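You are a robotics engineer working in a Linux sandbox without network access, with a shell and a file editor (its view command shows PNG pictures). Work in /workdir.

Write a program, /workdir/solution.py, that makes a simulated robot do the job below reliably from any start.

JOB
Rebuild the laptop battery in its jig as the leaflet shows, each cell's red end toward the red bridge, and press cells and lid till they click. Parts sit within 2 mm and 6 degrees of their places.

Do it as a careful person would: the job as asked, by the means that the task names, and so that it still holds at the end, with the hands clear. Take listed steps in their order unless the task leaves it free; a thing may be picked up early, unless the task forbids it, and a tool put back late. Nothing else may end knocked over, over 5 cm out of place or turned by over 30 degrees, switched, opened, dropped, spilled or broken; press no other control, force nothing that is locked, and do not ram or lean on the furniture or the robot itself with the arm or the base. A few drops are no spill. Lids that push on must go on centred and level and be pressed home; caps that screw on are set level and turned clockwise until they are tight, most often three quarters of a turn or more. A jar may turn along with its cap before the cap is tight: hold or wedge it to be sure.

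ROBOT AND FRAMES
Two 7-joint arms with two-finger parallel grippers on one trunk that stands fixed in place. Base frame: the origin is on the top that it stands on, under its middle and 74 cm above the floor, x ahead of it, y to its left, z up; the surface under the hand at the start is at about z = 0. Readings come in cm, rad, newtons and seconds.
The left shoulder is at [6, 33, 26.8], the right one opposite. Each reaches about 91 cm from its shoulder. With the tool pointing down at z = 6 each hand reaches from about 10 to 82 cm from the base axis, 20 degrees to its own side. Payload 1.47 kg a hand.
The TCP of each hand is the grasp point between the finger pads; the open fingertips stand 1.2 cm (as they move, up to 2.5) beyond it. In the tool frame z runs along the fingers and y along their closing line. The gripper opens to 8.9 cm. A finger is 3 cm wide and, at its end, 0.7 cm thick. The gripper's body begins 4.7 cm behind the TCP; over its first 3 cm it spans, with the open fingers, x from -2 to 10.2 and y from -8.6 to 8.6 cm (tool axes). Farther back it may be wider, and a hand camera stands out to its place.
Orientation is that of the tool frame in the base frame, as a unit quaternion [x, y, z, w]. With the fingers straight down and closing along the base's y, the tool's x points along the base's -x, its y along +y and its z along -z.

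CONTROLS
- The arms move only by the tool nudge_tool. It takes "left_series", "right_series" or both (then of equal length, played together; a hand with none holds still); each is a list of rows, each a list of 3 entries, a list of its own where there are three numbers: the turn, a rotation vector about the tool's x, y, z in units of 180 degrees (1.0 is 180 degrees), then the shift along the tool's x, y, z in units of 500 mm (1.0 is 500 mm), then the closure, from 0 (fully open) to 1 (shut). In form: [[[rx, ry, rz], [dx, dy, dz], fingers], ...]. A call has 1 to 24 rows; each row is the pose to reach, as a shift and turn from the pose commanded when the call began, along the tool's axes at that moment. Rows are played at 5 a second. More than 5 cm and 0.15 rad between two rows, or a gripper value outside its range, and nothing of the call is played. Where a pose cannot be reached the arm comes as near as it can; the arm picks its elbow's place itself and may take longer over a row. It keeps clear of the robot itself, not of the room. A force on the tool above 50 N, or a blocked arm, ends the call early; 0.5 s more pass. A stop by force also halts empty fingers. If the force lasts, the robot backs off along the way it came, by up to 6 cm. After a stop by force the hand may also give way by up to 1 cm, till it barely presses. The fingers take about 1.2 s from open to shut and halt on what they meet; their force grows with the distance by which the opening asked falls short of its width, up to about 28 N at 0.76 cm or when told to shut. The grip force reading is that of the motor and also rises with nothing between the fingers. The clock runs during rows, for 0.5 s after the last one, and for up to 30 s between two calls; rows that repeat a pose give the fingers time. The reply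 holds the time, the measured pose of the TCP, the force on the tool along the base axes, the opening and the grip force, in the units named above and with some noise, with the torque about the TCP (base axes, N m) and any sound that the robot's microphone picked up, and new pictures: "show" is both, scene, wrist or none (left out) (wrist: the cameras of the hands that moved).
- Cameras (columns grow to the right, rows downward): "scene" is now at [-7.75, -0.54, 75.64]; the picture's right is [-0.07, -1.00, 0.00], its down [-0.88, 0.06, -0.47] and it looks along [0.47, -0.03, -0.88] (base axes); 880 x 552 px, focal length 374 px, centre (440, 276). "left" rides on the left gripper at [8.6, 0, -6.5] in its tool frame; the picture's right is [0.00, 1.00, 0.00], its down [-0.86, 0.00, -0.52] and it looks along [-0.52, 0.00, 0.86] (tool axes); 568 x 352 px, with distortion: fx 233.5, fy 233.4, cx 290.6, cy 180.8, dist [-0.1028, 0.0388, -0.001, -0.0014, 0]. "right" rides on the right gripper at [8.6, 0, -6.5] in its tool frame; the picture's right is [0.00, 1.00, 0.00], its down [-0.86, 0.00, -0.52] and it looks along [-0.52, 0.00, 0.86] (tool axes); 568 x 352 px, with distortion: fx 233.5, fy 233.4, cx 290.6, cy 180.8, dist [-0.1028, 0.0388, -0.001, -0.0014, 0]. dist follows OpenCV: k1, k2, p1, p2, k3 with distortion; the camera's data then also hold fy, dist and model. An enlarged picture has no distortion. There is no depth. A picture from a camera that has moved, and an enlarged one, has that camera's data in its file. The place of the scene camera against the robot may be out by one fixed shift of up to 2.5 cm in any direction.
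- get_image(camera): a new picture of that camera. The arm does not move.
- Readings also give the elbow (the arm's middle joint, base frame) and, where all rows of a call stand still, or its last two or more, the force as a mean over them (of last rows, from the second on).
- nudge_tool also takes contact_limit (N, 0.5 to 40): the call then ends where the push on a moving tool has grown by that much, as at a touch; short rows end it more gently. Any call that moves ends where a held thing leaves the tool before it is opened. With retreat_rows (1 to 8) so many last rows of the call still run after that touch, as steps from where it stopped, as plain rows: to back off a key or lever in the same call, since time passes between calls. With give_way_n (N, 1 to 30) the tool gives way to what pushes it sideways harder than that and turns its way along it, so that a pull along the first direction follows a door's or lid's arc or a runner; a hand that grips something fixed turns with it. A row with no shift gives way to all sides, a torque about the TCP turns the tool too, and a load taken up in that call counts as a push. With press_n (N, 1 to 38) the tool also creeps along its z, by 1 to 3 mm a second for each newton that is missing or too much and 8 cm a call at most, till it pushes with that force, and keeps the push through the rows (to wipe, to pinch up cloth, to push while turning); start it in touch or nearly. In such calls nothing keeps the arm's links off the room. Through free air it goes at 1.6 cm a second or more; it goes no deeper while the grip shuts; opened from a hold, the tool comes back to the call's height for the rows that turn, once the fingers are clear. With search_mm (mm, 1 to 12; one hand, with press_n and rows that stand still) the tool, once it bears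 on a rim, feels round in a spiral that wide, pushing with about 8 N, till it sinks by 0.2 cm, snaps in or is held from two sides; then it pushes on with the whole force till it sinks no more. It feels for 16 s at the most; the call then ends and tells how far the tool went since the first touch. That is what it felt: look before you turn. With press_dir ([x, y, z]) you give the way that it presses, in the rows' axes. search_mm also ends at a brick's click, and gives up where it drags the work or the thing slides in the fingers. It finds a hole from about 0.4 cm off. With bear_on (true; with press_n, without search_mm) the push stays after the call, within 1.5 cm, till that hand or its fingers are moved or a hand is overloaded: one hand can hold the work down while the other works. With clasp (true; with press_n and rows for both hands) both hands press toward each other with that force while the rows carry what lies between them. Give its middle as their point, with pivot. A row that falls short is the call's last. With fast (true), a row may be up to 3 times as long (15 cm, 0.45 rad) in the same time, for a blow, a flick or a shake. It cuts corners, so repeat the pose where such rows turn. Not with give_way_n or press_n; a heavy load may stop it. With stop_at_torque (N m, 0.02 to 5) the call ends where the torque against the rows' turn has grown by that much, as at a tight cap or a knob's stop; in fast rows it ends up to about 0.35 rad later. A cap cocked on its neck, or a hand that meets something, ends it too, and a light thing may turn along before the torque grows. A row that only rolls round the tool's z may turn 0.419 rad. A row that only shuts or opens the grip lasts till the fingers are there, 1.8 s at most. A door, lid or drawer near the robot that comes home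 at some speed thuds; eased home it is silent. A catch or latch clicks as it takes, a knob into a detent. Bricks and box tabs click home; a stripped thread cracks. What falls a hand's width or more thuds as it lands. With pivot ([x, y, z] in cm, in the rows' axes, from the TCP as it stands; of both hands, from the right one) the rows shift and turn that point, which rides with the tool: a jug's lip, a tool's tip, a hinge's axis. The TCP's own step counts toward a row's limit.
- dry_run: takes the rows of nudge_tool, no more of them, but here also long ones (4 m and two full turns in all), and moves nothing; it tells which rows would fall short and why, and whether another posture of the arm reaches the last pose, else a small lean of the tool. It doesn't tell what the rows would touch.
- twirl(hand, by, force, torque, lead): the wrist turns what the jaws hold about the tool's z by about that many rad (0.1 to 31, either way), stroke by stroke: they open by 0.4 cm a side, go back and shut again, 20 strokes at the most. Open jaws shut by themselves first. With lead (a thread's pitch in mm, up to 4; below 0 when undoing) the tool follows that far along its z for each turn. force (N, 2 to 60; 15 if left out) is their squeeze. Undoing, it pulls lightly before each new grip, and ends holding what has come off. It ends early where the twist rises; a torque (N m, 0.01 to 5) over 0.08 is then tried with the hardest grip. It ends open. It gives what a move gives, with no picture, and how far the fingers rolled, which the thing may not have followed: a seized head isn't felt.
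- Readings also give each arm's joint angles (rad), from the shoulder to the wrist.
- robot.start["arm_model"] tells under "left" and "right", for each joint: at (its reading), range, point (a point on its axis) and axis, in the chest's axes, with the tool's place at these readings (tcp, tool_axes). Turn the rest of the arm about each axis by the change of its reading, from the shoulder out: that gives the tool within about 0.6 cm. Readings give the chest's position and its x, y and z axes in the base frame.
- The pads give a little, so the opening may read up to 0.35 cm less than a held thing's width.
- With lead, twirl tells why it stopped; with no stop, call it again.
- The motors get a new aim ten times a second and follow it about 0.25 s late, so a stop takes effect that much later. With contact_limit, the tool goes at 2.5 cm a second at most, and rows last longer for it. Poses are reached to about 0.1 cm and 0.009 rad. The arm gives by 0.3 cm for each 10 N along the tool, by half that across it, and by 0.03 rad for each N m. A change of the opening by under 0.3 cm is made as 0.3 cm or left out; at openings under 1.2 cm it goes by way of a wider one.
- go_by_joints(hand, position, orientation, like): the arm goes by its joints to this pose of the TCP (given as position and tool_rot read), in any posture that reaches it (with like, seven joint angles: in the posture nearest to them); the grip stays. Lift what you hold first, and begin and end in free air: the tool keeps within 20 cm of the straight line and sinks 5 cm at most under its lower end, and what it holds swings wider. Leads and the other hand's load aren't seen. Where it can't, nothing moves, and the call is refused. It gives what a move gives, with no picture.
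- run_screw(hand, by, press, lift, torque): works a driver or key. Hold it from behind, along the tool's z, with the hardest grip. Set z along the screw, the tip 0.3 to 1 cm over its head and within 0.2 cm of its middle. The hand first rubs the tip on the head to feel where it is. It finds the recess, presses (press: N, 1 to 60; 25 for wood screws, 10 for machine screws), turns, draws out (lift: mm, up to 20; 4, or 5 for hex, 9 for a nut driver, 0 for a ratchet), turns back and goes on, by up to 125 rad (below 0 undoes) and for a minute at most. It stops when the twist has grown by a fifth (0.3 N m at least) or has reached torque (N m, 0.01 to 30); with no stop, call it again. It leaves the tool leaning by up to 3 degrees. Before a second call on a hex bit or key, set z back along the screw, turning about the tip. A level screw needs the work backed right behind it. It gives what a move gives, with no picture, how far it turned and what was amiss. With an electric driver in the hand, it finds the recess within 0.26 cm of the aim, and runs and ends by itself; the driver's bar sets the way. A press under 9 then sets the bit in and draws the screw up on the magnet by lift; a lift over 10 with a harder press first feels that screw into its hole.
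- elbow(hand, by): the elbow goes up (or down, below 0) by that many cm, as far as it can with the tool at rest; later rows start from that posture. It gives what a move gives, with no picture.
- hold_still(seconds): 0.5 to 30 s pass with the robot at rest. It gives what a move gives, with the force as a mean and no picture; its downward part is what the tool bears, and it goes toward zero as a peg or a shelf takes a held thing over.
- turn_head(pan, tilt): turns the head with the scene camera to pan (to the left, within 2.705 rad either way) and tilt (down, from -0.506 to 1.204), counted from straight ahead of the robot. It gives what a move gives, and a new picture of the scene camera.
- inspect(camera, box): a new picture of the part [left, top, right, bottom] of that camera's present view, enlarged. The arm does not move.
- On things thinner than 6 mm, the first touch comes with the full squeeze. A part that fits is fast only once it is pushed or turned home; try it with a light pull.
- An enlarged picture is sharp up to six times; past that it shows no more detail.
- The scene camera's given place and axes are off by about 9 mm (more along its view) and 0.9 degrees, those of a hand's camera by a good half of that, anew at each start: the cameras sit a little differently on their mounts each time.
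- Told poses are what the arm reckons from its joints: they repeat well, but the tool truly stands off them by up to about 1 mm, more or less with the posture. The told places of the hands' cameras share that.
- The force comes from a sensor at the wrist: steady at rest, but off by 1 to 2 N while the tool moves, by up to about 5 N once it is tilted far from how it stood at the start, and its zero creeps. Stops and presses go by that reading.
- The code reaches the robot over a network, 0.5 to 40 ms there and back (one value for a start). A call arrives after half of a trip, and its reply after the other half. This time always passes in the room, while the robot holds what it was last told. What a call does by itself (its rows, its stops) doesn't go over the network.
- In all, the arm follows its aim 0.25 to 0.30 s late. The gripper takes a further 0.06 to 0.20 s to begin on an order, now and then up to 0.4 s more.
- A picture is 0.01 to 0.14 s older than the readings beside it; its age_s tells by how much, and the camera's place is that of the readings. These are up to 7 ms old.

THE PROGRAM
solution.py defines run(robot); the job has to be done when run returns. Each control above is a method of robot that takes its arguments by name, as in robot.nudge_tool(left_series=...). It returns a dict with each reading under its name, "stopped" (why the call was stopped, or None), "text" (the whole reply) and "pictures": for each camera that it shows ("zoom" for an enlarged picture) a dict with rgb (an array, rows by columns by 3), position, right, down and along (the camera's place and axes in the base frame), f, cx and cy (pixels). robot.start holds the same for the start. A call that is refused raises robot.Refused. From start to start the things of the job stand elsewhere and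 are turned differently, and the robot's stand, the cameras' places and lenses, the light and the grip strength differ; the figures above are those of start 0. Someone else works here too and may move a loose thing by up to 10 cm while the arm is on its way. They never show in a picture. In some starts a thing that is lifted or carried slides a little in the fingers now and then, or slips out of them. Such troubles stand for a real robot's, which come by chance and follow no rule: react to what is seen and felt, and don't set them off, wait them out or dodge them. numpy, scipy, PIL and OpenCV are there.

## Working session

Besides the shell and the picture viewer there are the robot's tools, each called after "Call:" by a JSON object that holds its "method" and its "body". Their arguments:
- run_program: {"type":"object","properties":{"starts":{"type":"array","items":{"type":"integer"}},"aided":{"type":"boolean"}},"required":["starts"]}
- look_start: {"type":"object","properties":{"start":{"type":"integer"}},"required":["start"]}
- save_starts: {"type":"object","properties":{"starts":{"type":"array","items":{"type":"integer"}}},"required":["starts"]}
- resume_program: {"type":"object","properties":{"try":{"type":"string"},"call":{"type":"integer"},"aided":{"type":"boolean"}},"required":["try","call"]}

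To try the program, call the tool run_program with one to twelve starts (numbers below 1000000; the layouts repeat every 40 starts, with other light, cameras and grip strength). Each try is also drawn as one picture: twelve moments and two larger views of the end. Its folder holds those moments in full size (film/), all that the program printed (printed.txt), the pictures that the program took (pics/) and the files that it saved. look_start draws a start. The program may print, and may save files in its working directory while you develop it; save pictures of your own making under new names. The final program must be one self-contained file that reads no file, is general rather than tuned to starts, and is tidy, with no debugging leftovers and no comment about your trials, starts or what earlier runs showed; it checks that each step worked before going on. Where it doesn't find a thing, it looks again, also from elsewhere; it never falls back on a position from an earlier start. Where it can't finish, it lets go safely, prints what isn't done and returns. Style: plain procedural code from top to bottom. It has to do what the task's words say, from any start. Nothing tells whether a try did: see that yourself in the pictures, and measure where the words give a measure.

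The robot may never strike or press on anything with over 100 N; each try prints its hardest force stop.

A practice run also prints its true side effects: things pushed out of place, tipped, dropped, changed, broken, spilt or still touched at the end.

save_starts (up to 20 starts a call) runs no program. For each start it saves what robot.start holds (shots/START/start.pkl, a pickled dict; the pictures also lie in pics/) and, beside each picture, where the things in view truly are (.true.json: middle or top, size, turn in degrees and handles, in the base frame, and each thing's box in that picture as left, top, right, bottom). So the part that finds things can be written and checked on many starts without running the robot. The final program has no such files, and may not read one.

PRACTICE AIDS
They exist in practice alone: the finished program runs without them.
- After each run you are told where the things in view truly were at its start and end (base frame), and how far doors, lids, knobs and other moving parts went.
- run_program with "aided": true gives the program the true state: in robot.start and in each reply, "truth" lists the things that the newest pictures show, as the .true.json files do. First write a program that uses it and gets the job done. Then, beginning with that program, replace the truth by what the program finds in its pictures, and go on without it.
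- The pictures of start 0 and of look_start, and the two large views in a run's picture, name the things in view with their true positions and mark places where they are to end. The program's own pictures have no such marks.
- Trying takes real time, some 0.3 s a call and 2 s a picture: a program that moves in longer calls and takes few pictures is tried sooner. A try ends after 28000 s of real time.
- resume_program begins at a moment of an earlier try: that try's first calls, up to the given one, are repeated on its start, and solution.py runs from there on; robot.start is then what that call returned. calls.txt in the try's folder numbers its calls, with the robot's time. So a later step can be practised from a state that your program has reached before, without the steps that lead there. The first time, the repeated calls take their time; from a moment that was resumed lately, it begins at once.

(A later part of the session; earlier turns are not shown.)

```bash
cd /workdir && cat src/d_see.py src/e_look.py
```

```text
# ---------------------------------------------------------------- seeing

def likeness(rgb, colour):
    """How much each pixel has the colour, from 0 to 1. Ratios of channels keep shadows out of it."""
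    r, g, b = np.moveaxis(np.log(rgb + 6), -1, 0)
    value, low, high = {
        'green': (g - np.maximum(r, b), .03, .25),
        'red': (r - np.maximum(g, b) - np.maximum(g - b - .2, 0), .38, .68),
        'pink': (r - np.maximum(g, b), .05, .35),
        'yellow': (g - b - 2 * np.maximum(r - g - .3, 0) - 2 * np.maximum(g - r, 0), .25, .6),
        'orange': (np.minimum(r - g, g - b), .15, .45),
        'blue': (b - g, .17, .37),
        'white': (g - 2 * np.maximum(abs(r - g) - .1, 0) - 2 * np.maximum(b - g - .05, 0), 3.9, 5.4),
        'cream': (np.minimum(g, 5) + 5 * np.minimum(g - b, .14) - 4 * np.maximum(abs(r - g) - .06, 0), 4.45, 5.65),
        'grey': (-np.hypot(r - g, b - g), -.3, -.1),
        'mat': (np.minimum(b - r, 4 * (b - g)), .1, .3),
    }[colour]
    return np.clip((value - low) / (high - low), 0, 1)


def project(view, points):
    """Pixels of points that are given in the camera's axes."""
    return view.f * points[..., :2] / np.maximum(points[..., 2:], .1) + view.centre


def sample(view, pixels):
    return cv2.remap(view.rgb, pixels.astype(np.float32), None, cv2.INTER_LINEAR, borderMode=cv2.BORDER_REPLICATE)


def hidden(view, points, covers):
    """Which points lie behind one of the covers, each a solid."""
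    planes, starts = np.vstack(covers), np.cumsum([0] + [len(cover) for cover in covers[:-1]])
    near, far = planes @ view.pose[:, 3:], planes[:, :3] @ points.T + planes[:, 3:]
    crossing = near / (near - far + 1e-9)
    enter = np.maximum.reduceat(np.where(far < near, crossing, 0), starts)
    leave = np.minimum.reduceat(np.where(far < near, 1, crossing), starts)
    return (enter < np.minimum(leave, 1)).any(0)


def outline(view, corners):
    """Points all round a convex piece as the camera sees it, with the outward direction in the picture."""
    pixels = project(view, corners)
    first = cv2.convexHull(pixels.astype(np.float32), returnPoints=False).ravel()
    second = np.roll(first, -1)
    counts = np.ceil(norm(corners[second] - corners[first], axis=1) / .2 - .01).astype(int)
    counts = np.maximum(counts, np.minimum(3, norm(pixels[second] - pixels[first], axis=1) // 4).astype(int))
    first, second = np.repeat(first, counts), np.repeat(second, counts)
    part = np.concatenate([(np.arange(n) + 1) / (n + 1) for n in counts])[:, None]
    return corners[first] * (1 - part) + corners[second] * part, unit(pixels[second] - pixels[first])[:, ::-1] * (1, -1)


def edges(view, shape, pose, reach, covers):
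    """Looks for the colour's edge within reach of each visible outline point.

    Gives the points in the camera's axes, the normals of the planes of sight through the edges,
    and whether an edge was there at all.
    """
    shape = [(colour, corners) for colour, corners in shape if colour != 'unseen' and (colour != 'plain' or reach < .3)]
    rims = [outline(view, put(inv(view.pose) @ pose, corners)) for _, corners in shape]
    colours = np.repeat([colour for colour, _ in shape], [len(points) for points, _ in rims])
    points, out = map(np.vstack, zip(*rims))
    pixels = project(view, points)
    keep = ((pixels > 3) & (pixels < np.array(view.rgb.shape[1::-1]) - 4)).all(1) & (points[:, 2] > 1)
    keep &= ~hidden(view, put(view.pose, points), covers + view.covers)
    if not keep.any():
        return points[keep], points[keep], keep[keep]
    points, out, pixels, colours = points[keep], out[keep], pixels[keep], colours[keep]
    span = max(reach * view.f / points[:, 2].mean(), 2.5)
    pitch = max(span / 16, .8)
    steps = pitch * np.arange(-np.ceil(span / pitch) - 4, np.ceil(span / pitch) + 5)
    rgb = sample(view, pixels[:, None] + out[:, None] * steps[:, None])
    slope = np.array([[1, 1, .5, 0, -.5, -1, -1]]) / 2.5
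    drop = 1.5 * norm(cv2.filter2D(np.log(rgb + 6), -1, slope), axis=2)
    for colour in set(colours) - {'plain'}:
        drop[colours == colour] = cv2.filter2D(likeness(rgb[colours == colour], colour), -1, slope)
    best = 4 + (drop * (1 - np.where(colours == 'plain', .8, .4)[:, None] * abs(steps) / span))[:, 4:-4].argmax(1)
    rows, window = np.arange(len(best))[:, None], best[:, None] + np.arange(-3, 4)
    change = ((rgb[rows, window + 1] - rgb[rows, window - 1]) ** 2).sum(2) * np.hanning(11)[2:-2] + 1e-6
    offset = (change ** 2 * steps[window]).sum(1) / (change ** 2).sum(1)
    aside = (((pixels - view.centre) * out).sum(1) + offset) / view.f
    return points, unit(np.c_[out, -aside]), drop[rows[:, 0], best] > .28


def fit(views, shape, guess, slack, reaches=(.6, .4, .25, .15, .1, .1), covers=(), mount=None):
    """Moves a shape until its outlines lie on the colour edges of the pictures.

    slack tells how far the guess may be out: three lengths and three angles in the thing's axes.
    Gives the pose and the share of the outline that is confirmed, in which a thing's ends count as
    much as its sides. With a mount (the camera's pose in the tool), that is adjusted too, in place.
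    """
    pose, share = guess, 0
    stiffness = .05 / np.r_[slack, [1] * 3 + [.02] * 3 if mount is not None else [1e-6] * 6]
    pieces = [solid(corners, -.03) for _, corners in shape]
    for reach in reaches:
        slopes, misses, weights, grains = [], [], [], []
        in_the_way = [piece @ inv(pose) for piece in pieces] + list(covers)
        for view in views:
            points, normals, there = edges(view, shape, pose, reach, in_the_way)
            to_thing = inv(pose) @ view.pose
            turned = normals @ to_thing[:3, :3].T
            slopes.append(np.c_[turned, np.cross(put(to_thing, points), turned), -normals, -np.cross(points, normals)])
            misses.append((points * normals).sum(1))
            grains.append(points[:, 2] / view.f)
            weights.append(there)
        slopes, misses, weights, grains = map(np.concatenate, (slopes, misses, weights, grains))
        if weights.sum() < 8:
            return guess, 0
        step, strayed = np.zeros(12), np.r_[between(guess, pose), np.zeros(6)]
        for scale in (1, .5, .25, .15):
            trust = weights / (1 + ((misses + slopes @ step) / np.maximum(scale * reach, grains / 2)) ** 2) ** 2
            step = -np.linalg.solve(slopes.T * trust @ slopes + np.diag(stiffness ** 2),
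                                    slopes.T * trust @ misses + stiffness ** 2 * strayed)
        pose = pose @ twist(step[:6])
        confirmed = weights & (abs(misses + slopes @ step) < np.maximum(.06, 1.2 * grains))
        bearing = slopes[:, :3] ** 2 + .01
        share = np.mean(confirmed @ bearing / bearing.sum(0))
        if mount is not None:
            mount[:] = mount @ twist(step[6:])
            for view in views:
                view.pose = view.tool @ mount
    return pose, share
def camera_pose(picture):
    axes = np.array([picture['right'], picture['down'], picture['along']], float).T
    return frame(picture['position'], Rotation.from_matrix(axes).as_matrix())


def fingers(pose, opening):
    """The fingers of a tool as a cover."""
    end = tip(opening)
    return [solid(put(pose, box(xs, side * (opening / 2 + np.array(ys)), zs))) for side in (1, -1)
            for xs, ys, zs in (((-1.5, 1.5), (.03, .75), (-3, end)), ((-1.5, 1.5), (.3, 1.6), (-5, end - 1.7)))]


def look(camera, points):
    """An enlarged picture that shows the points, with the camera's place corrected."""
    lens = now.lens[camera]
    carrier = now.head if camera == 'scene' else tool(camera)
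    seen = put(inv(carrier @ now.mount[camera]), points)
    slopes = np.clip(seen[:, :2] / np.maximum(seen[:, 2:], .1), -1.3, 1.3)
    pixels = lens.centre + lens.f * slopes * (1 + lens.bulge * (slopes ** 2).sum(1, keepdims=True))
    low, high = np.clip([pixels.min(0), pixels.max(0)], 0, lens.size)
    half = lens.size / 2 * np.clip(((high - low) / lens.size).max(), 1 / 6, .99)
    middle = np.clip((low + high) / 2, half, lens.size - half)
    picture = call('inspect', camera=camera, box=[int(x) for x in np.r_[middle - half, middle + half]])['pictures']['zoom']
    carrier = frame(carrier[:3, 3], (camera_pose(picture) @ inv(lens.mount))[:3, :3])
    return Record(rgb=cv2.GaussianBlur(picture['rgb'].astype(np.float32), (0, 0), .7) * lens.balance,
                  tool=carrier, pose=carrier @ now.mount[camera],
                  f=picture['f'], centre=np.array([picture['cx'], picture['cy']]) - .5,
                  covers=[] if camera == 'scene' else fingers(carrier, gap(camera)))


def aim(hand, target, distance, yaw, lean=0):
    """The tool pose from which the hand's camera looks at a target. With a lean of 31 it looks straight down."""
    attitude = turn('z', yaw) @ turn('y', lean) @ DOWN
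    return shift(*(target - put(attitude @ now.mount[hand], (0, 0, distance)))) @ attitude


def overlook(hand, target, distance, across=None):
    """Brings the hand's camera over a target: straight above it, or off to one side along across.

    Tells whether the arm got there.
    """
    choices = []
    for farther, lean, yaw in product((0, 10), (30, 5, -20), range(0, 360, 30)):
        pose = aim(hand, target, distance + farther, yaw, lean)
        offset = put(pose, now.mount[hand][:3, 3])[:2] - target[:2]
        choices.append((pose, farther / 2 + (norm(offset) / 3 if across is None else abs(abs(offset @ across) - 10))))
    rise(hand)
    arrived = succeeds(travel_to_any, hand, choices, OPEN)
    if not arrived:
        now.setbacks.append((hand, target))
    return arrived


def ground(view, pixels, height):
    """Where the lines of sight through pixels meet a level plane."""
    rays = np.c_[(pixels - view.centre) / view.f, np.ones(len(pixels))] @ view.pose[:3, :3].T
    return view.pose[:3, 3] + rays * (height - view.pose[2, 3]) / np.minimum(rays[:, 2:], -.01)


def level(pose):
    return shift(*pose[:3, 3]) @ turn('z', heading(pose[:3, 0]))


def patches(view, colour, corners):
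    """Where on the bench a picture shows patches of about the colour and size of a piece."""
    shown, found = likeness(view.rgb, colour), []
    for least in (.85, .68, .5):
        _, _, stats, centres = cv2.connectedComponentsWithStats((shown > least).astype(np.uint8))
        places = ground(view, centres[1:], 1.7)
        grains = put(inv(view.pose), places)[:, 2] / view.f
        sizes = np.hypot(stats[1:, 2], stats[1:, 3]) * grains / norm(np.ptp(corners, axis=0))
        areas = stats[1:, 4] * grains ** 2 / np.ptp(corners, axis=0).max()
        likely = (sizes > .5) & (sizes < 1.8) & (areas > .12) & (abs(places[:, :2] - (30, 0)) < (40, 68)).all(1)
        found += [place for place in places[likely] if all(norm(place - other) > .5 for other in found)]
    return found


def loose_shape(part, pose):
    """A bridge that stands upright has its foot in a holder."""
    return part.shape + [HOLDER] * int(part in BRIDGES and pose[2, 2] > .8)


def first_guesses(view, part, place, rest):
    """The turn about the vertical that best covers the colours at a place, and the opposite turn."""
    yaws = np.array([turn('z', yaw) for yaw in range(0, 360, 4)])
    guesses = shift(*place) @ yaws @ turn('y', rest) @ shift(*-part.shape[0][1].mean(0))
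    seen, score = inv(view.pose) @ guesses, 0
    for colour, corners in part.shape:
        if colour != 'plain':
            probes = np.vstack([corners.mean(0) + (corners - corners.mean(0)) * (a, b, .3) for a, b in ((.8, .3), (.3, .8))])
            pixels = project(view, probes @ seen[:, :3, :3].transpose(0, 2, 1) + seen[:, None, :3, 3])
            score = score + likeness(sample(view, pixels), colour).mean(1)
    best = (score + np.roll(score, 1) + np.roll(score, -1)).argmax()
    return guesses[[best, best - len(yaws) // 2]]


def look_alikes(part, pose):
    """The poses that are easily mistaken for one another: end for end, or shifted along."""
    offset = part.shape[0][1][:, 0].mean()
    return [pose @ shift(x, 0, 0) @ turn('z', flip) for x in {-offset, 0, offset, 2 * offset} for flip in (0, 180)]


def chamfer_contrast(views, pose):
    """How much the shade changes where a bridge that lies flat in this pose has its chamfer."""
    bands = np.array([box([.2 * np.sign(pose[2, 0])], np.linspace(-1, 1, 15), np.linspace(*zs, 3)) for zs in ((.35, .5), (.68, .76))])
    shades = [np.log(sample(view, project(view, put(inv(view.pose) @ pose, bands))).mean(1) + 6) for view in views]
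    return sum(norm(face - chamfer) for face, chamfer in shades)


def match(views, part, place):
    """Tries all the ways that a part may lie where the first picture shows a patch of it. Gives the best and its share."""
    fits, reaches = [], (1, 1, .6, .4, .25, .15, .1)
    higher = place + 1.6 * unit(views[0].pose[:3, 3] - place)
    for rest, start in product(part.rests, (place, higher)[:len(views)]):
        for guess in first_guesses(views[0], part, start, rest):
            pose, share = fit(views, loose_shape(part, guess), guess, part.slack, reaches)
            fits.append((pose, share if norm(between(guess, pose)[3:]) < 1 else 0))
    if part in BRIDGES:
        guess = first_guesses(views[0], part, place, 0)[0]
        guess[2, 3] = 1.55
        pose, share = fit(views, loose_shape(part, guess), guess, (1, 1, .003, .001, .001, .3), reaches)
        if share > max(other for _, other in fits) - .15:
            return pose, share
    pose, share = max(fits, key=lambda pair: pair[1])
    if len(views) > 1:
        fits += [fit(views, loose_shape(part, guess), guess, part.slack, reaches[3:]) for guess in look_alikes(part, pose)]
        pose, share = max(fits, key=lambda pair: pair[1])
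    if part in BRIDGES and abs(pose[2, 0]) > .6:
        pose = max(pose, pose @ turn('x', 180), key=lambda way: chamfer_contrast(views, way))
    return pose, share


def spot(view, part):
    """Where a picture shows such a part: its pose, its share and the place of its patch, the surest first."""
    found = [(*match([view], part, place), place) for place in patches(view, *part.shape[0])]
    return sorted(found, key=lambda sighting: -sighting[1])


def refine(part, pose, views):
    """Sharpens a part's pose with one more picture, which has to bear it out."""
    pose, _ = fit(views, loose_shape(part, pose), pose, (.1, .1, .1, .005, .005, .005), (.4, .25, .15, .1, .1))
    if not confirms(views[-1], part, pose):
        raise Trouble(f'the {part.name} is not where it was seen')
    return pose


def confirms(view, part, pose):
    return fit([view], loose_shape(part, pose), pose, [.03] * 3 + [.005] * 3, [.3])[1] > .4
```

```bash
cd /workdir && cat src/f_bench.py
```

```text
# ---------------------------------------------------------------- getting to know the bench

BENCH = box((0, 80), (-65, 70), [0])
ELBOW_ROOM = 49  # a wall cannot be nearer than the left arm's own width


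def begin(robot):
    now.robot, now.readings = robot, dict(robot.start)
    now.done, now.places, now.holding, now.clicked = [], {part.name: [] for part, _ in STEPS}, None, False
    now.jigs, now.setbacks, now.blocks, now.misses = {}, [], [], []
    now.closure = {hand: float(np.clip(1 - gap(hand) / OPEN, 0, 1)) for hand in SIDE}
    now.aimed = {hand: tool(hand) for hand in SIDE}
    now.load = {hand: 0 for hand in SIDE}
    now.head = camera_pose(robot.start['pictures']['scene'])
    now.lens, now.mount = {}, {}
    for camera in ('scene', *SIDE):
        picture = robot.start['pictures'][camera]
        now.mount[camera] = inv(now.head if camera == 'scene' else tool(camera)) @ camera_pose(picture)
        now.lens[camera] = Record(mount=now.mount[camera].copy(), f=picture['f'], bulge=.8 * picture.get('dist', [0])[0],
                                  centre=np.array([picture['cx'], picture['cy']]), balance=np.ones(3, np.float32),
                                  size=np.array(picture['rgb'].shape[1::-1]))
    rgb = robot.start['pictures']['scene']['rgb']
    balance_colours('scene', rgb[(rgb[..., 1] > 150) & (rgb.max(2) < 245)])


def measure_room(view, margin):
    """The walls stand at the mat's edges, and the leaflet where the mat is hidden short of its far edge."""
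    mat = cv2.morphologyEx((likeness(view.rgb, 'mat') > .5).astype(np.uint8), cv2.MORPH_OPEN, np.ones((5, 5)))
    _, labels, stats, _ = cv2.connectedComponentsWithStats(mat)
    x, y, _ = ground(view, np.argwhere((mat > 0) & (stats[labels, 4] > mat.sum() / 30))[:, ::-1], 0).T
    now.wall, now.back = max(np.percentile(y, 99.9) - margin, ELBOW_ROOM), np.percentile(x, 99.9) - margin
    strips = np.arange(y.min(), y.max() - 1)
    ends = np.array([x[abs(y - strip) < .7].max(initial=0) for strip in strips])
    feet = np.arange(now.back - 35, now.back - 8, .25)
    foot = np.median(ends[abs(ends - feet[(abs(ends - feet[:, None]) < 1.2).sum(1).argmax()]) < 1.2])
    covered = strips[cv2.medianBlur((abs(ends - foot) < 1.8).astype(np.uint8), 13).ravel() > 0]
    covered = covered[abs(covered - np.median(covered)) < 26]
    now.leaflet = (foot - margin, covered.min() - margin, covered.max() + margin)


def balance_colours(camera, greys):
    """Takes the colour cast out of a camera's pictures, given pixels that are truly grey or white."""
    now.lens[camera].balance *= np.median((greys[:, 1:2] + 1.) / (greys + 1.), 0)


def plate_pixels(view, jig):
    plate = put(inv(view.pose) @ jig, box(np.linspace(-13, 13, 27), (-4.4, 4.4), [1.4]))
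    rgb = sample(view, project(view, plate)[None])[0]
    return rgb[np.argsort(rgb[:, 1])[10:35]]


def covers(jig):
    """The shell's walls and the parts in it, which hide some of what lies behind them."""
    fitted = [put(seat, corners) for part, seat in now.done for colour, corners in part.shape if colour != 'plain']
    return [solid(put(jig, corners), -.02) for corners in WALLS + fitted]


def sight_jig(camera, area):
    """Finds the jig by the clamps at its ends; the marks in the shell tell which way round it is."""
    view = look(camera, area)
    guesses = [shift(*(a + b)[:2] / 2, 0) @ turn('z', heading(a - b))
               for a, b in permutations(patches(view, *CLAMPS[-1]), 2) if abs(norm(a - b) - 26.1) < 1.8]
    fits = [fit([view], JIG.shape, guess, (2, 2, 2, 1e-4, 1e-4, .1), (1, .6, .4, .25, .15, .1), covers(guess))
            for guess in guesses if not now.done or guess[:3, 0] @ now.jig[:3, 0] > 0]
    pose, share = max(fits, key=lambda pair: pair[1], default=(None, 0))
    if share < .3:
        raise Trouble(f'the {camera} camera does not see the jig')
    return view, pose


def calibrate(hand):
    """Finds the jig, and how the camera sits on the hand, from views with the hand turned further and further."""
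    views, now.mount[hand] = [], now.lens[hand].mount.copy()
    for along, yaw, distance in ((0, 180, 30), (-7, 165, 22), (7, 140, 22), (0, 80, 26), (0, 0, 24)):
        choices = [(aim(hand, put(now.jig, (along, 0, 1.6)), distance, (yaw + swing) * SIDE[hand], lean), abs(swing) / 5 + lean / 3)
                   for swing, lean in product((0, -20, 20), (0, 15))]
        travel_to_any(hand, choices)
        if views:
            views.append(look(hand, put(now.jig, bounds(JIG, 1.5))))
        else:
            view, now.jig = sight_jig(hand, put(now.jig, bounds(JIG, 6)))
            balance_colours(hand, plate_pixels(view, now.jig))
            views.append(view)
        for reaches in ((1.5, 1, .6, .4), (.25, .15, .1, .1)):
            guess = shift(0, 0, -now.jig[2, 3]) @ level(now.jig)
            now.jig, _ = fit(views, JIG.shape, guess, (2, 2, .002, 1e-4, 1e-4, .1), reaches, covers(guess), now.mount[hand])
    park(hand)
    if not all(confirms(view, JIG, now.jig) for view in views):
        raise Trouble(f'the {hand} camera could not be calibrated')
    now.jigs[hand] = now.jig


def calibrate_head():
    view, seen = sight_jig('scene', put(now.jig, bounds(JIG, 5)))
    balance_colours('scene', plate_pixels(view, seen))
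    now.mount['scene'] = inv(now.head) @ now.jig @ inv(level(seen)) @ view.pose


def find_jig():
    """Looks for the jig with the head camera and, failing that, with the hands' cameras from high above."""
    for camera in now.lens:
        park_both()
        if camera in SIDE:
            overlook(camera, np.array([30, 5 * SIDE[camera], 0]), 42)
        with suppress(Trouble):
            return level(sight_jig(camera, box((8, 52), (-38, 32), [0]))[1])
    raise Trouble('the jig is not to be seen')


def check_jig():
    """Takes up the jig's new place if it has been moved."""
    seen = find_jig()
    if norm(between(now.jig, seen) * (1, 1, 0, 0, 0, 15)) > .7:
        now.jig = shift(0, 0, -seen[2, 3]) @ seen
        now.jigs = dict.fromkeys(SIDE, now.jig)


def get_bearings():
    """Finds the room and the jig, and brings the three cameras into agreement."""
    measure_room(look('scene', BENCH), 3)
    now.jig = find_jig()
    for hand in SIDE:
        calibrate(hand)
    succeeds(calibrate_head)
    measure_room(look('scene', BENCH), .3)


# ---------------------------------------------------------------- finding a part

def is_loose(part, pose, view):
    """Whether what a picture shows at a pose lies on the bench, and is not a part that is already fitted."""
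    (x, y, z), (foot, right, left) = pose[:3, 3], now.leaflet
    on_bench = y < now.wall and x < (foot + 1 if right < y < left else now.back) and -1.5 < z < 7
    marks = [(0, 0, 0), part.shape[0][1].mean(0)]
    sights = unit(put(inv(view.pose) @ pose, marks))
    fitted = [put(inv(view.pose) @ now.jig @ seat, marks) for kind, seat in now.done if kind is part]
    return on_bench and all(norm(np.cross(sights, other), axis=1).min() > 1.2 for other in fitted)


def loose_ones(part, view, least):
    return [(pose, share, patch) for pose, share, patch in spot(view, part)
            if share > least and is_loose(part, pose, view) and confirms(view, part, pose)]


def survey(parts):
    """Notes where the head camera sees each kind of part."""
    park_both()
    views = [look('scene', box(xs, ys, [0])) for xs in ((-5, 33), (26, 62)) for ys in ((-56, 4), (-4, 56))]
    for part in parts:
        places = now.places[part.name] = []
        for pose, _, _ in sorted((one for view in views for one in loose_ones(part, view, .3)), key=lambda one: -one[1]):
            if all(norm(pose[:2, 3] - place[:2]) > 1.5 for place in places):
                places.append(np.r_[pose[:2, 3], 1.5])


def places_to_look(part):
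    """First where the part was seen, then where the head camera sees it now, then all over the mat."""
    for fresh in (False, True):
        if fresh:
            survey({kind.name: kind for kind, _ in STEPS[len(now.done):]}.values())
        while now.places[part.name]:
            yield now.places[part.name].pop(0)
    start = (20, 40, 0) if part is CELL else (35, -20, 0)
    yield from sorted(box((14, 31, 47), np.arange(now.wall - 12, -50, -17), [1.5]), key=lambda place: norm(place - start))


def hand_for(place):
    """The hand that can point down on a place most easily, whichever way it has to be turned."""
    def effort(hand):
        setbacks = sum(other == hand and norm(where[:2] - place[:2]) < 2 for other, where in now.setbacks)
        poses = [shift(*place[:2], 5) @ turn('z', yaw) @ DOWN for yaw in range(0, 360, 45)]
        costs = np.reshape([best_posture(hand, pose, 3, low=True, other=PARKED)[1] for pose in poses], (2, -1))
        return np.minimum(costs.min(0), 20).mean() + norm(place[:2] - (6, 33 * SIDE[hand])) / 12 + 10 * setbacks
    return min(SIDE, key=effort)


def look_for_loose(hand, points):
    view = look(hand, points)
    view.covers += covers(now.jig)
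    return view


def sight_loose(part, place):
    """Looks for a part at a place, from above and from the side. Gives the hand that looked, the pose and the pictures."""
    distance, margin = (30, 14) if part is LID else (23, 6)
    for _ in range(4):
        hand = hand_for(place)
        park(OTHER[hand])
        if not overlook(hand, place, distance):
            continue
        for extent in (margin, 15):
            view = look_for_loose(hand, place + box((-extent, extent), (-extent, extent), [0]))
            seen = loose_ones(part, view, .5)
            if seen:
                break
        else:
            return None
        pose, _, patch = min(seen, key=lambda one: norm(one[0][:2, 3] - place[:2]) - 8 * one[1])
        place, last = np.r_[pose[:2, 3], 1.5], place
        length = pose[:2, np.ptp(bounds(part), axis=0).argmax()]
        if norm(place - last) < 3.5 and overlook(hand, place, distance, unit(length[::-1] * (1, -1))):
            views = [view, look_for_loose(hand, put(pose, bounds(part, 2)))]
            pose, _ = match(views, part, patch)
            if is_loose(part, pose, views[0]) and all(confirms(view, part, pose) for view in views):
                return hand, pose, views
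    return None


def find(part):
    for place in places_to_look(part):
        sighting = sight_loose(part, place)
        if sighting:
            return sighting
    raise Trouble(f'no {part.name} is to be seen')
```

```bash
cd /workdir && cat src/g_take.py src/h_seat.py
```

```text
# ---------------------------------------------------------------- picking up

def lean_of(pose):
    return np.degrees(np.arccos(np.clip(-pose[2, 2], -1, 1)))


def opening_for(grip_faces):
    return max(grip_faces.width + (.7 if grip_faces.width < 4 else 1.1), 1.4)


def bite(grip_faces, held):
    """How long a stretch of face lies between the pads, and how deep, when the part has this pose in the tool."""
    x, _, z = put(held, grip_faces.points).T
    depths = tip(grip_faces.width) - z
    under = (abs(x) < 1.4) & (depths > .12)
    return (np.hypot(np.ptp(x[under]), np.ptp(z[under])), depths[under].max()) if under.any() else (0, 0)


def soles(grip_faces):
    """Points on the ends of the open fingers, counted from the middle between them."""
    half = opening_for(grip_faces) / 2
    return box(np.linspace(-1.6, 1.6, 11), np.outer((-1, 1), half + np.array([0, .35, .7])).ravel(), [0])


def clutter(view, points):
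    """How strong the edges are that a picture from above shows at these points."""
    logs = np.log(view.rgb + 10)
    strength = np.hypot(cv2.Sobel(logs, -1, 1, 0), cv2.Sobel(logs, -1, 0, 1)).max(2) * view.f / 1600
    return sample(Record(rgb=np.minimum(strength, .3)), project(view, put(inv(view.pose), points)))


def holds(part, pose, view):
    """The ways to take a part: straight, deep and in the middle if it can be, and clear of what lies beside it."""
    floor = min(put(pose, corners)[:, 2].min() for _, corners in part.shape)
    pitches = [turn('y', angle) @ DOWN @ turn('z', flip) for angle in range(0, 360, 15) for flip in (0, 180)]
    found = []
    for pair, twin, pitch in product(part.grips, part.twins if part is CELL else part.twins[:1], pitches):
        attitude = pair.axes @ pitch
        lean, turned = lean_of(pose @ twin @ attitude), lean_of(attitude)
        fits = pair.use == 'fit'
        if lean > 62 or not pair.tilts[0] - 1 < turned < pair.tilts[1] + 1:
            continue
        for aside in (0, .55, -.55, 1.1, -1.1, 1.65, -1.65):
            tips = attitude @ shift(aside, 0, 0)
            room = put(pose @ twin @ tips, soles(pair))[:, 2].min() - floor - (.2 if fits else .05)
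            depth = room / np.cos(np.radians(lean))
            depth = min(depth, (put(tips, soles(pair))[:, 2].min() - pair.lowest) / np.cos(np.radians(turned)) if fits else .6)
            held = inv(tips @ shift(0, 0, depth - tip(pair.width)))
            length, deep = bite(pair, held)
            if length > .45:
                detour = {'fit': (turned / 20) ** 2, 'pass': 3, 'free': 3 if part is CELL else 9}[pair.use]
                cost = (lean / 25) ** 2 + detour + .4 * abs(aside) + 2 / length + (.5 / deep) ** 2
                found.append(Record(cost=cost, faces=pair, twin=twin, held=held, target=pose @ twin @ inv(held),
                                    soles=put(pose @ twin @ tips @ shift(0, 0, depth), soles(pair))))
    if not found:
        raise Trouble(f'the {part.name} offers no hold as it lies')
    for hold, edges_under in zip(found, clutter(view, np.array([hold.soles for hold in found]))):
        hold.cost += 40 * edges_under.mean()
    return found


def risk(hold):
    """What a hold costs for going where the jig stands, or where fingers have met something before."""
    in_jig = put(inv(now.jig), hold.soles)
    total = 15 * any(((in_jig > corners.min(0) - .1) & (in_jig < corners.max(0) + .1)).all(1).any()
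                     for corners in [PLATE] + WALLS + [corners for _, corners in CLAMPS])
    for points, odds in now.blocks:
        if norm(points.mean(0) - hold.soles.mean(0)) < 10:
            apart = hold.soles[:, None] - points
            under = ((norm(apart[..., :2], axis=2) < .45) & (apart[..., 2] < 0)).any(0)
            total -= 3 * np.log(1.02 - odds @ under)
    return total


def seat_pose(hand, part, held):
    """Which of its like turns the held part is to have in its seat, and what that costs the arm."""
    _, seat = STEPS[len(now.done)]
    best = None, np.inf
    for twin in part.twins:
        pose = shift(0, 0, .5) @ now.jig @ seat @ twin @ inv(held)
        if lean_of(pose) < 50:
            cost = best_posture(hand, pose, low=True, other=PARKED)[1] + (lean_of(pose) / 2 if part is CELL else 0)
            best = min(best, (twin, cost), key=lambda pair: pair[1])
    return best


def appraise(hand, part, hold, bound):
    """A hold as one hand would make it. Its cost takes in reaching it, lifting from it and any like try that has failed."""
    opening, hover = opening_for(hold.faces), hold.target @ shift(0, 0, -6.5)
    posture, effort = best_posture(hand, hold.target, opening, low=True, other=PARKED)
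    cost = hold.cost + effort / 2 + sum(8 * np.exp(-norm(between(hold.target, target) * np.repeat((.2, 2), 3)) ** 2)
                                        for who, target in now.misses if who == hand)
    if (cost > bound or best_posture(hand, hover, opening, other=PARKED, like=posture)[1] > 5
            or hold.faces.use == 'fit' and seat_pose(hand, part, hold.held)[1] == np.inf):
        return Record(cost=np.inf)
    cost += 15 * max(-room_after(hand, posture, lifted(hold.target), opening), 0)
    return Record(**{**vars(hold), 'hand': hand, 'posture': posture, 'cost': cost})


def choose_hold(nearer, part, pose, view):
    """The best hold for either hand; the one that is there already is preferred."""
    ways, best = holds(part, pose, view), Record(cost=100)
    for hold in ways:
        hold.cost += risk(hold)
    for hold, (hand, detour) in product(sorted(ways, key=lambda way: way.cost), ((nearer, 0), (OTHER[nearer], 2))):
        if hold.cost + detour < best.cost:
            choice = appraise(hand, part, hold, best.cost - detour)
            choice.cost += detour
            best = min(best, choice, key=lambda way: way.cost)
    if best.cost == 100:
        raise Trouble(f'neither hand has a way to take the {part.name}')
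    return best


def has_hold(hand, grip_faces):
    return max(grip_faces.width - .4, grip_faces.width / 2) < gap(hand) < grip_faces.width + .25


def close_in(part, pose, views, hold):
    """Stands over a hold, looks again and gives the part's pose from all the pictures; None if there is no way there."""
    if not succeeds(travel, hold.hand, hold.target @ shift(0, 0, -6.5), opening_for(hold.faces), hold.posture):
        now.misses.append((hold.hand, hold.target))
        return None
    return refine(part, pose, views + [look_for_loose(hold.hand, put(pose, bounds(part, 1)))])


def grasp(part, pose, view, hold):
    """Goes down on a hold and shuts the fingers. Gives the record of what is then held, or notes what failed and draws back."""
    hand, target = hold.hand, pose @ hold.twin @ inv(hold.held)
    move(hand, target @ shift(0, 0, -3.5), contact_limit=5)
    touched = move(hand, target, stride=.2, contact_limit=3)['stopped']
    if touched:
        move(hand, now.aimed[hand] @ shift(0, 0, tip(gap(hand)) - tip(hold.faces.width) - .05))
    held = inv(tool(hand)) @ pose @ hold.twin
    deep_enough = bite(hold.faces, held)[0] > min(.6 * bite(hold.faces, hold.held)[0], 1)
    if deep_enough:
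        grip(hand, 0)
        if has_hold(hand, hold.faces):
            now.load[hand] = 11 if part is LID else 0
            return Record(hand=hand, part=part, faces=hold.faces, held=held, attitude=frame(axes=target[:3, :3]))
        grip(hand, opening_for(hold.faces))
    if touched and not deep_enough:
        points = put(tool(hand) @ shift(0, 0, tip(hold.faces.width)), soles(hold.faces))
        odds = clutter(view, points[None])[0] + .01
        now.blocks.append((points, odds / odds.sum()))
    else:
        now.misses.append((hand, target))
    withdraw(hand, target @ shift(0, 0, -6.5))
    if deep_enough:
        raise Trouble(f'the fingers missed the {part.name}')
    return None


def pick_up(part, hand, pose, views):
    """Lifts a part. Where the arm does not get there or the fingers meet something, it tries another hold."""
    now.places[part.name].append(np.r_[pose[:2, 3], 1.5])
    for _ in range(10):
        hold = choose_hold(hand, part, pose, views[0])
        hand = hold.hand
        park(OTHER[hand])
        seen = close_in(part, pose, views, hold)
        if seen is not None:
            pose, now.holding = seen, grasp(part, seen, views[0], hold)
        if now.holding:
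            now.places[part.name].pop()
            carry(move, shift(0, 0, 2) @ now.aimed[hand], stride=.5)
            carry(withdraw, lifted(now.aimed[hand]))
            return
    raise Trouble(f'the fingers cannot get at the {part.name}')


def carry(motion, goal, **options):
    """Moves the hand that holds the part, and makes sure that the part is still there."""
    hand, part = now.holding.hand, now.holding.part
    try:
        return motion(hand, goal, **options)
    finally:
        if not has_hold(hand, now.holding.faces):
            now.places[part.name].insert(0, np.r_[tool(hand)[:2, 3], 1.5])
            raise Trouble(f'the {part.name} slipped out')


def let_go():
    hand = now.holding.hand
    grip(hand, opening_for(now.holding.faces))
    now.holding, now.load[hand] = None, 0


def meetings():
    """Poses in the air beside the jig for the held part, each with the other hand's hold on it, the easiest first."""
    giver, held, pair = now.holding.hand, now.holding.held, now.holding.part.grips[0]
    taker, found = OTHER[giver], []
    for place, yaw, tilt in product(put(now.jig, box((-8, 8), (-11, 11), [18])), range(0, 360, 30), range(-120, 121, 30)):
        pose = shift(*place) @ turn('z', yaw) @ turn('y', tilt)
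        shown = pose @ inv(held)
        posture, effort = best_posture(giver, shown, other=PARKED) if lean_of(shown) < 105 else (None, np.inf)
        if effort == np.inf or room_after(giver, posture, shown @ shift(0, 0, -6.5), opening_for(now.holding.faces)) < 0:
            continue
        for flip in (0, 180):
            target = pose @ pair.axes @ DOWN @ turn('z', flip) @ shift(0, 0, -pair.lowest - tip(pair.width))
            hover, cost = best_posture(taker, target @ shift(0, 0, -6.5), opening_for(pair), other=posture)
            if cost < np.inf and room_after(taker, hover, target, opening_for(pair)) > 0:
                hold = Record(hand=taker, faces=pair, twin=np.eye(4), held=inv(target) @ pose, target=target, posture=hover)
                cost += effort + (lean_of(shown) + lean_of(target)) / 60 + norm(place - tool(giver)[:3, 3]) / 8
                found.append((cost, pose, posture, hold))
    return [meeting[1:] for meeting in sorted(found, key=lambda meeting: meeting[0])]


def hand_over():
    """Shows a part that is held by its ends to the other hand, which takes it as the jig needs it."""
    giver, part = now.holding.hand, now.holding.part
    for pose, posture, hold in meetings()[:6]:
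        park(hold.hand)
        if not carry(lambda hand, shown: succeeds(travel, hand, shown, None, posture), pose @ inv(now.holding.held)):
            continue
        views = [look(giver, put(pose, bounds(part, 1)))]
        seen = close_in(part, pose, views, hold)
        holding = seen is not None and grasp(part, seen, views[0], hold)
        if holding:
            let_go()
            now.holding = holding
            move(giver, now.aimed[giver] @ shift(0, 0, -6.5))
            park(giver)
            return
    raise Trouble(f'the other hand cannot get at the {part.name}')


def carry_to_bare_mat():
    """Takes what is held to where the head camera sees nothing on the mat, tilted as it was found."""
    hand, part = now.holding.hand, now.holding.part
    rise(hand)
    park(OTHER[hand])
    view, choices = look('scene', BENCH), []
    for x, y, yaw in product((0, 7, -7), (11, -10.5), range(0, 360, 30)):
        pose = shift(*put(now.jig, (x, y, 11))) @ turn('z', yaw) @ now.holding.attitude
        under = put(pose @ now.holding.held, bounds(part, 2) * np.linspace(0, 1, 8)[:, None, None]).reshape(-1, 3) * (1, 1, 0)
        bare = likeness(sample(view, project(view, put(inv(view.pose), under))[None]), 'mat').mean()
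        choices.append((pose, 50 * (1 - bare)))
    carry(travel_to_any, choices)


def put_down():
    """Lowers what is still held until it touches, and opens the hand."""
    hand, part = now.holding.hand, now.holding.part
    if has_hold(hand, now.holding.faces) and (succeeds(carry_to_bare_mat) or has_hold(hand, now.holding.faces)):
        lowest = min(put(now.aimed[hand] @ now.holding.held, corners)[:, 2].min() for _, corners in part.shape)
        if not move(hand, shift(0, 0, 1.5 - lowest) @ now.aimed[hand], contact_limit=4)['stopped']:
            move(hand, shift(0, 0, -2.2) @ now.aimed[hand], stride=.12, contact_limit=2)
        now.places[part.name].insert(0, np.r_[tool(hand)[:2, 3], 1.5])
    let_go()
    rise(hand)


def fetch(part, hand, pose, views):
    """Gets hold of a part in a way in which it can be put in. If need be it is first laid out in the open, or passed on."""
    pick_up(part, hand, pose, views)
    if now.holding.faces.use == 'free':
        put_down()
        pick_up(part, *find(part))
    if now.holding.faces.use == 'pass':
        hand_over()
    if now.holding.faces.use != 'fit':
        raise Trouble(f'the {part.name} is not held as the jig needs it')


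# ---------------------------------------------------------------- putting in

def watch(hand, part, seat):
    """Brings a hand's camera to where it sees a seat from the end of the jig."""
    swing = 30 if part in (CELL, LID) else 0
    choices = [(aim(hand, put(now.jig @ seat, (0, 0, 1)), 44, SIDE[hand] * (270 - swing - extra), lean), extra / 10 + (lean + 25) / 5)
               for lean, extra in product((-25, -15), (0, 15, 30))]
    travel_to_any(hand, choices, OPEN)
    now.watching = True


def look_from_both(hand, part, seat):
    """Pictures of a seat from the working hand and from the other, brought into agreement on the jig's marks."""
    reach = 15 if part in (CELL, LID) else 9
    area = put(now.jig, box(np.clip(seat[0, 3] + np.array([-reach, reach]), -14, 14), (-4.2, 4.2), (1.5, 5)))
    views = [look(hand, area), look(OTHER[hand], area)]
    views[1].covers += views[0].covers
    place = tool(hand) @ now.holding.held if now.holding else now.jig @ seat
    in_the_way = covers(now.jig) + [solid(put(place, bounds(part, .1)))]
    (own, own_share), (other, other_share) = [
        fit([view], JIG.shape, level(now.jig), (.3, .3, .1, .004, .004, .02), covers=in_the_way) for view in views]
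    if other_share < .3:
        raise Trouble('the jig is not where it was')
    if own_share > .3:
        now.jig = now.jigs[hand] = own
    views[1].pose = now.jig @ inv(other) @ views[1].pose
    return views


def shape_at_jig(part):
    """The lid's grey does not stand out against the jig."""
    return [piece for piece in part.shape if piece[0] != 'grey']


def sight_held(seat):
    """Measures how the part sits in the fingers, where it may have slid or turned."""
    part, held = now.holding.part, now.holding.held
    views = look_from_both(now.holding.hand, part, seat)
    closing = abs(held[1, :3]) > .7
    slack = np.minimum(np.r_[np.where(closing, .2, 1), np.where(closing, .3, .01)], np.multiply(part.slack, 3))
    middle, best, best_share = shift(*held[:3, 3]), None, .3
    for x, z, angle in sorted(product((0, -.8, .8), (0, .7), (0, -12, 12)), key=np.count_nonzero):
        guess = views[0].tool @ shift(x, 0, z) @ middle @ turn('y', angle) @ inv(middle) @ held
        pose, share = fit(views, shape_at_jig(part), guess, slack)
        if share > best_share + .03:
            best, best_share = pose, share
        if best_share > .7:
            break
    if best is None:
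        raise Trouble(f'the {part.name} cannot be made out in the fingers')
    now.holding.held = inv(views[0].tool) @ best


def insert(seat):
    """Lowers the held part into its seat and lets it go there. If it catches on something, it tries a little aside."""
    hand, part = now.holding.hand, now.holding.part
    now.jig = now.jigs[hand]
    twin, cost = seat_pose(hand, part, now.holding.held)
    if cost == np.inf:
        raise Trouble(f'the {part.name} cannot be put in as it is held')

    def over_seat(height, x=0, y=0):
        return shift(0, 0, height) @ now.jig @ shift(x, y, 0) @ seat @ twin @ inv(now.holding.held)

    now.fitter, now.clicked, now.presses = hand, False, 0
    carry(travel, over_seat(7))
    watch(OTHER[hand], part, seat)
    carry(move, over_seat(part.hover + .3), contact_limit=4)
    for x, y in ((0, 0), (0, 0), (0, .08), (0, -.08), (.08, 0), (-.08, 0), (0, .15), (0, -.15)):
        sight_held(seat)
        if norm(between(tool(hand), over_seat(part.hover + .3)) * (1, 1, .5, 10, 10, 10)) > .7:
            carry(move, over_seat(part.hover + .3), contact_limit=4)
            sight_held(seat)
        carry(move, over_seat(part.hover - .2, x, y), contact_limit=5)
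        carry(move, over_seat(-.2, x, y), stride=.12, contact_limit=5)
        if put(inv(now.jig @ seat) @ tool(hand), now.holding.held[:3, 3])[2] < part.drop:
            let_go()
            move(hand, now.aimed[hand] @ shift(0, 0, -5.5))
            return
        carry(move, over_seat(part.hover + .3))
    raise Trouble(f'the {part.name} does not go in')


def stand_over(part, seat):
    """Has the hand that fits a part stand over its seat and the other one watch. Gives the hand's attitude in the jig."""
    hand = now.fitter
    attitudes = [turn('z', yaw) @ DOWN @ shift(0, 0, -tip(0)) for yaw in ((0, 180) if part in (CELL, LID) else (90, 270))]
    overs = [now.jig @ seat @ shift(0, 0, 8) @ attitude for attitude in attitudes]
    if not now.watching or min(norm(between(tool(hand), over)[3:]) for over in overs) > .35:
        rise(hand)
        travel_to_any(hand, [(over, 0) for over in overs])
        watch(OTHER[hand], part, seat)
    return attitudes[np.argmin([norm(between(tool(hand), over)[3:]) for over in overs])]


def sight_seated(part, seat):
    """Looks for a part in or on its seat, as sight_loose does on the bench.

    It counts as off the seat only if that explains the pictures clearly better.
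    """
    stand_over(part, seat)
    views = look_from_both(now.fitter, part, seat)
    shape, home, in_the_way = shape_at_jig(part), now.jig @ seat, covers(now.jig)
    pose, share = fit(views, shape, home, np.minimum(part.slack, .02), (.25, .15, .1, .1), in_the_way)
    fits = [(pose, share + .15)] + [fit(views, shape, home @ off, part.slack, (1, 1, .6, .4, .25, .15, .1), in_the_way)
                                    for off in (shift(0, 0, 0), shift(0, 0, .8), turn('z', 180))]
    pose, share = max(fits, key=lambda pair: pair[1])
    return (now.fitter, pose, views) if share > .5 and is_loose(part, pose, views[0]) else None


def verdict(part, seat, sighting):
    """Whether a part is 'home', in its seat but still to be 'pressed', or 'out'."""
    if not sighting:
        return 'out'
    moved = min((put(inv(now.jig @ seat) @ sighting[1] @ twin, bounds(part)) - bounds(part) for twin in part.twins), key=norm)
    aside, above = norm(moved[:, :2], axis=1).max(), moved[:, 2].max()
    if aside < .4 and above < .17 + .08 * now.presses and (now.clicked or now.presses == 2 or not part.clicks):
        return 'home'
    return 'pressed' if aside < .6 and moved[:, 2].mean() < .7 * part.drop and now.presses < 2 else 'out'


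def press(part, seat):
    """Pushes the part home with the shut fingertips, no harder than its click needs."""
    hand, attitude = now.fitter, stand_over(part, seat)
    grip(hand, .05)
    for place in part.presses:
        pose = now.jig @ seat @ shift(*place) @ attitude
        move(hand, shift(0, 0, 2.5) @ pose)
        move(hand, shift(0, 0, -.5) @ pose, stride=.25, contact_limit=3)
        for force in (8, 15, 22, 29, 37) if part.clicks else (8,):
            move(hand, now.aimed[hand], rest=4, press_n=force)
            if now.clicked:
                break
        move(hand, shift(0, 0, 2.5) @ pose)
    move(hand, shift(0, 0, 5) @ pose)
    now.presses += 1


def fit_part(part, seat):
    """One try at a step of the leaflet. If an earlier try has got to the jig, the part may already lie in its seat."""
    sighting = now.fitter and sight_seated(part, seat)
    if verdict(part, seat, sighting) == 'out':
        fetch(part, *(sighting or find(part)))
        insert(seat)
        sighting = sight_seated(part, seat)
    while verdict(part, seat, sighting) == 'pressed':
        press(part, seat)
        sighting = sight_seated(part, seat)
    if verdict(part, seat, sighting) == 'out':
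        now.places[part.name].insert(0, np.r_[put(now.jig, seat[:3, 3])[:2], 1.5])
        raise Trouble(f'the {part.name} is not home')


# ---------------------------------------------------------------- the job

def do_step(part, seat):
    """Tries a step until it has worked. Between tries the hands are emptied and the jig is found anew."""
    now.fitter = None
    for _ in range(10):
        if succeeds(fit_part, part, seat):
            return True
        if now.holding:
            put_down()
        succeeds(check_jig)
    return False


def run(robot):
    begin(robot)
    if any(succeeds(get_bearings) for _ in range(3)):
        for part, seat in STEPS[len(now.done):]:
            if not do_step(part, seat):
                break
            now.done.append((part, seat))
    succeeds(park_both)
    if len(now.done) < len(STEPS):
        print('Not fitted:', ', '.join(part.name for part, _ in STEPS[len(now.done):]))
```

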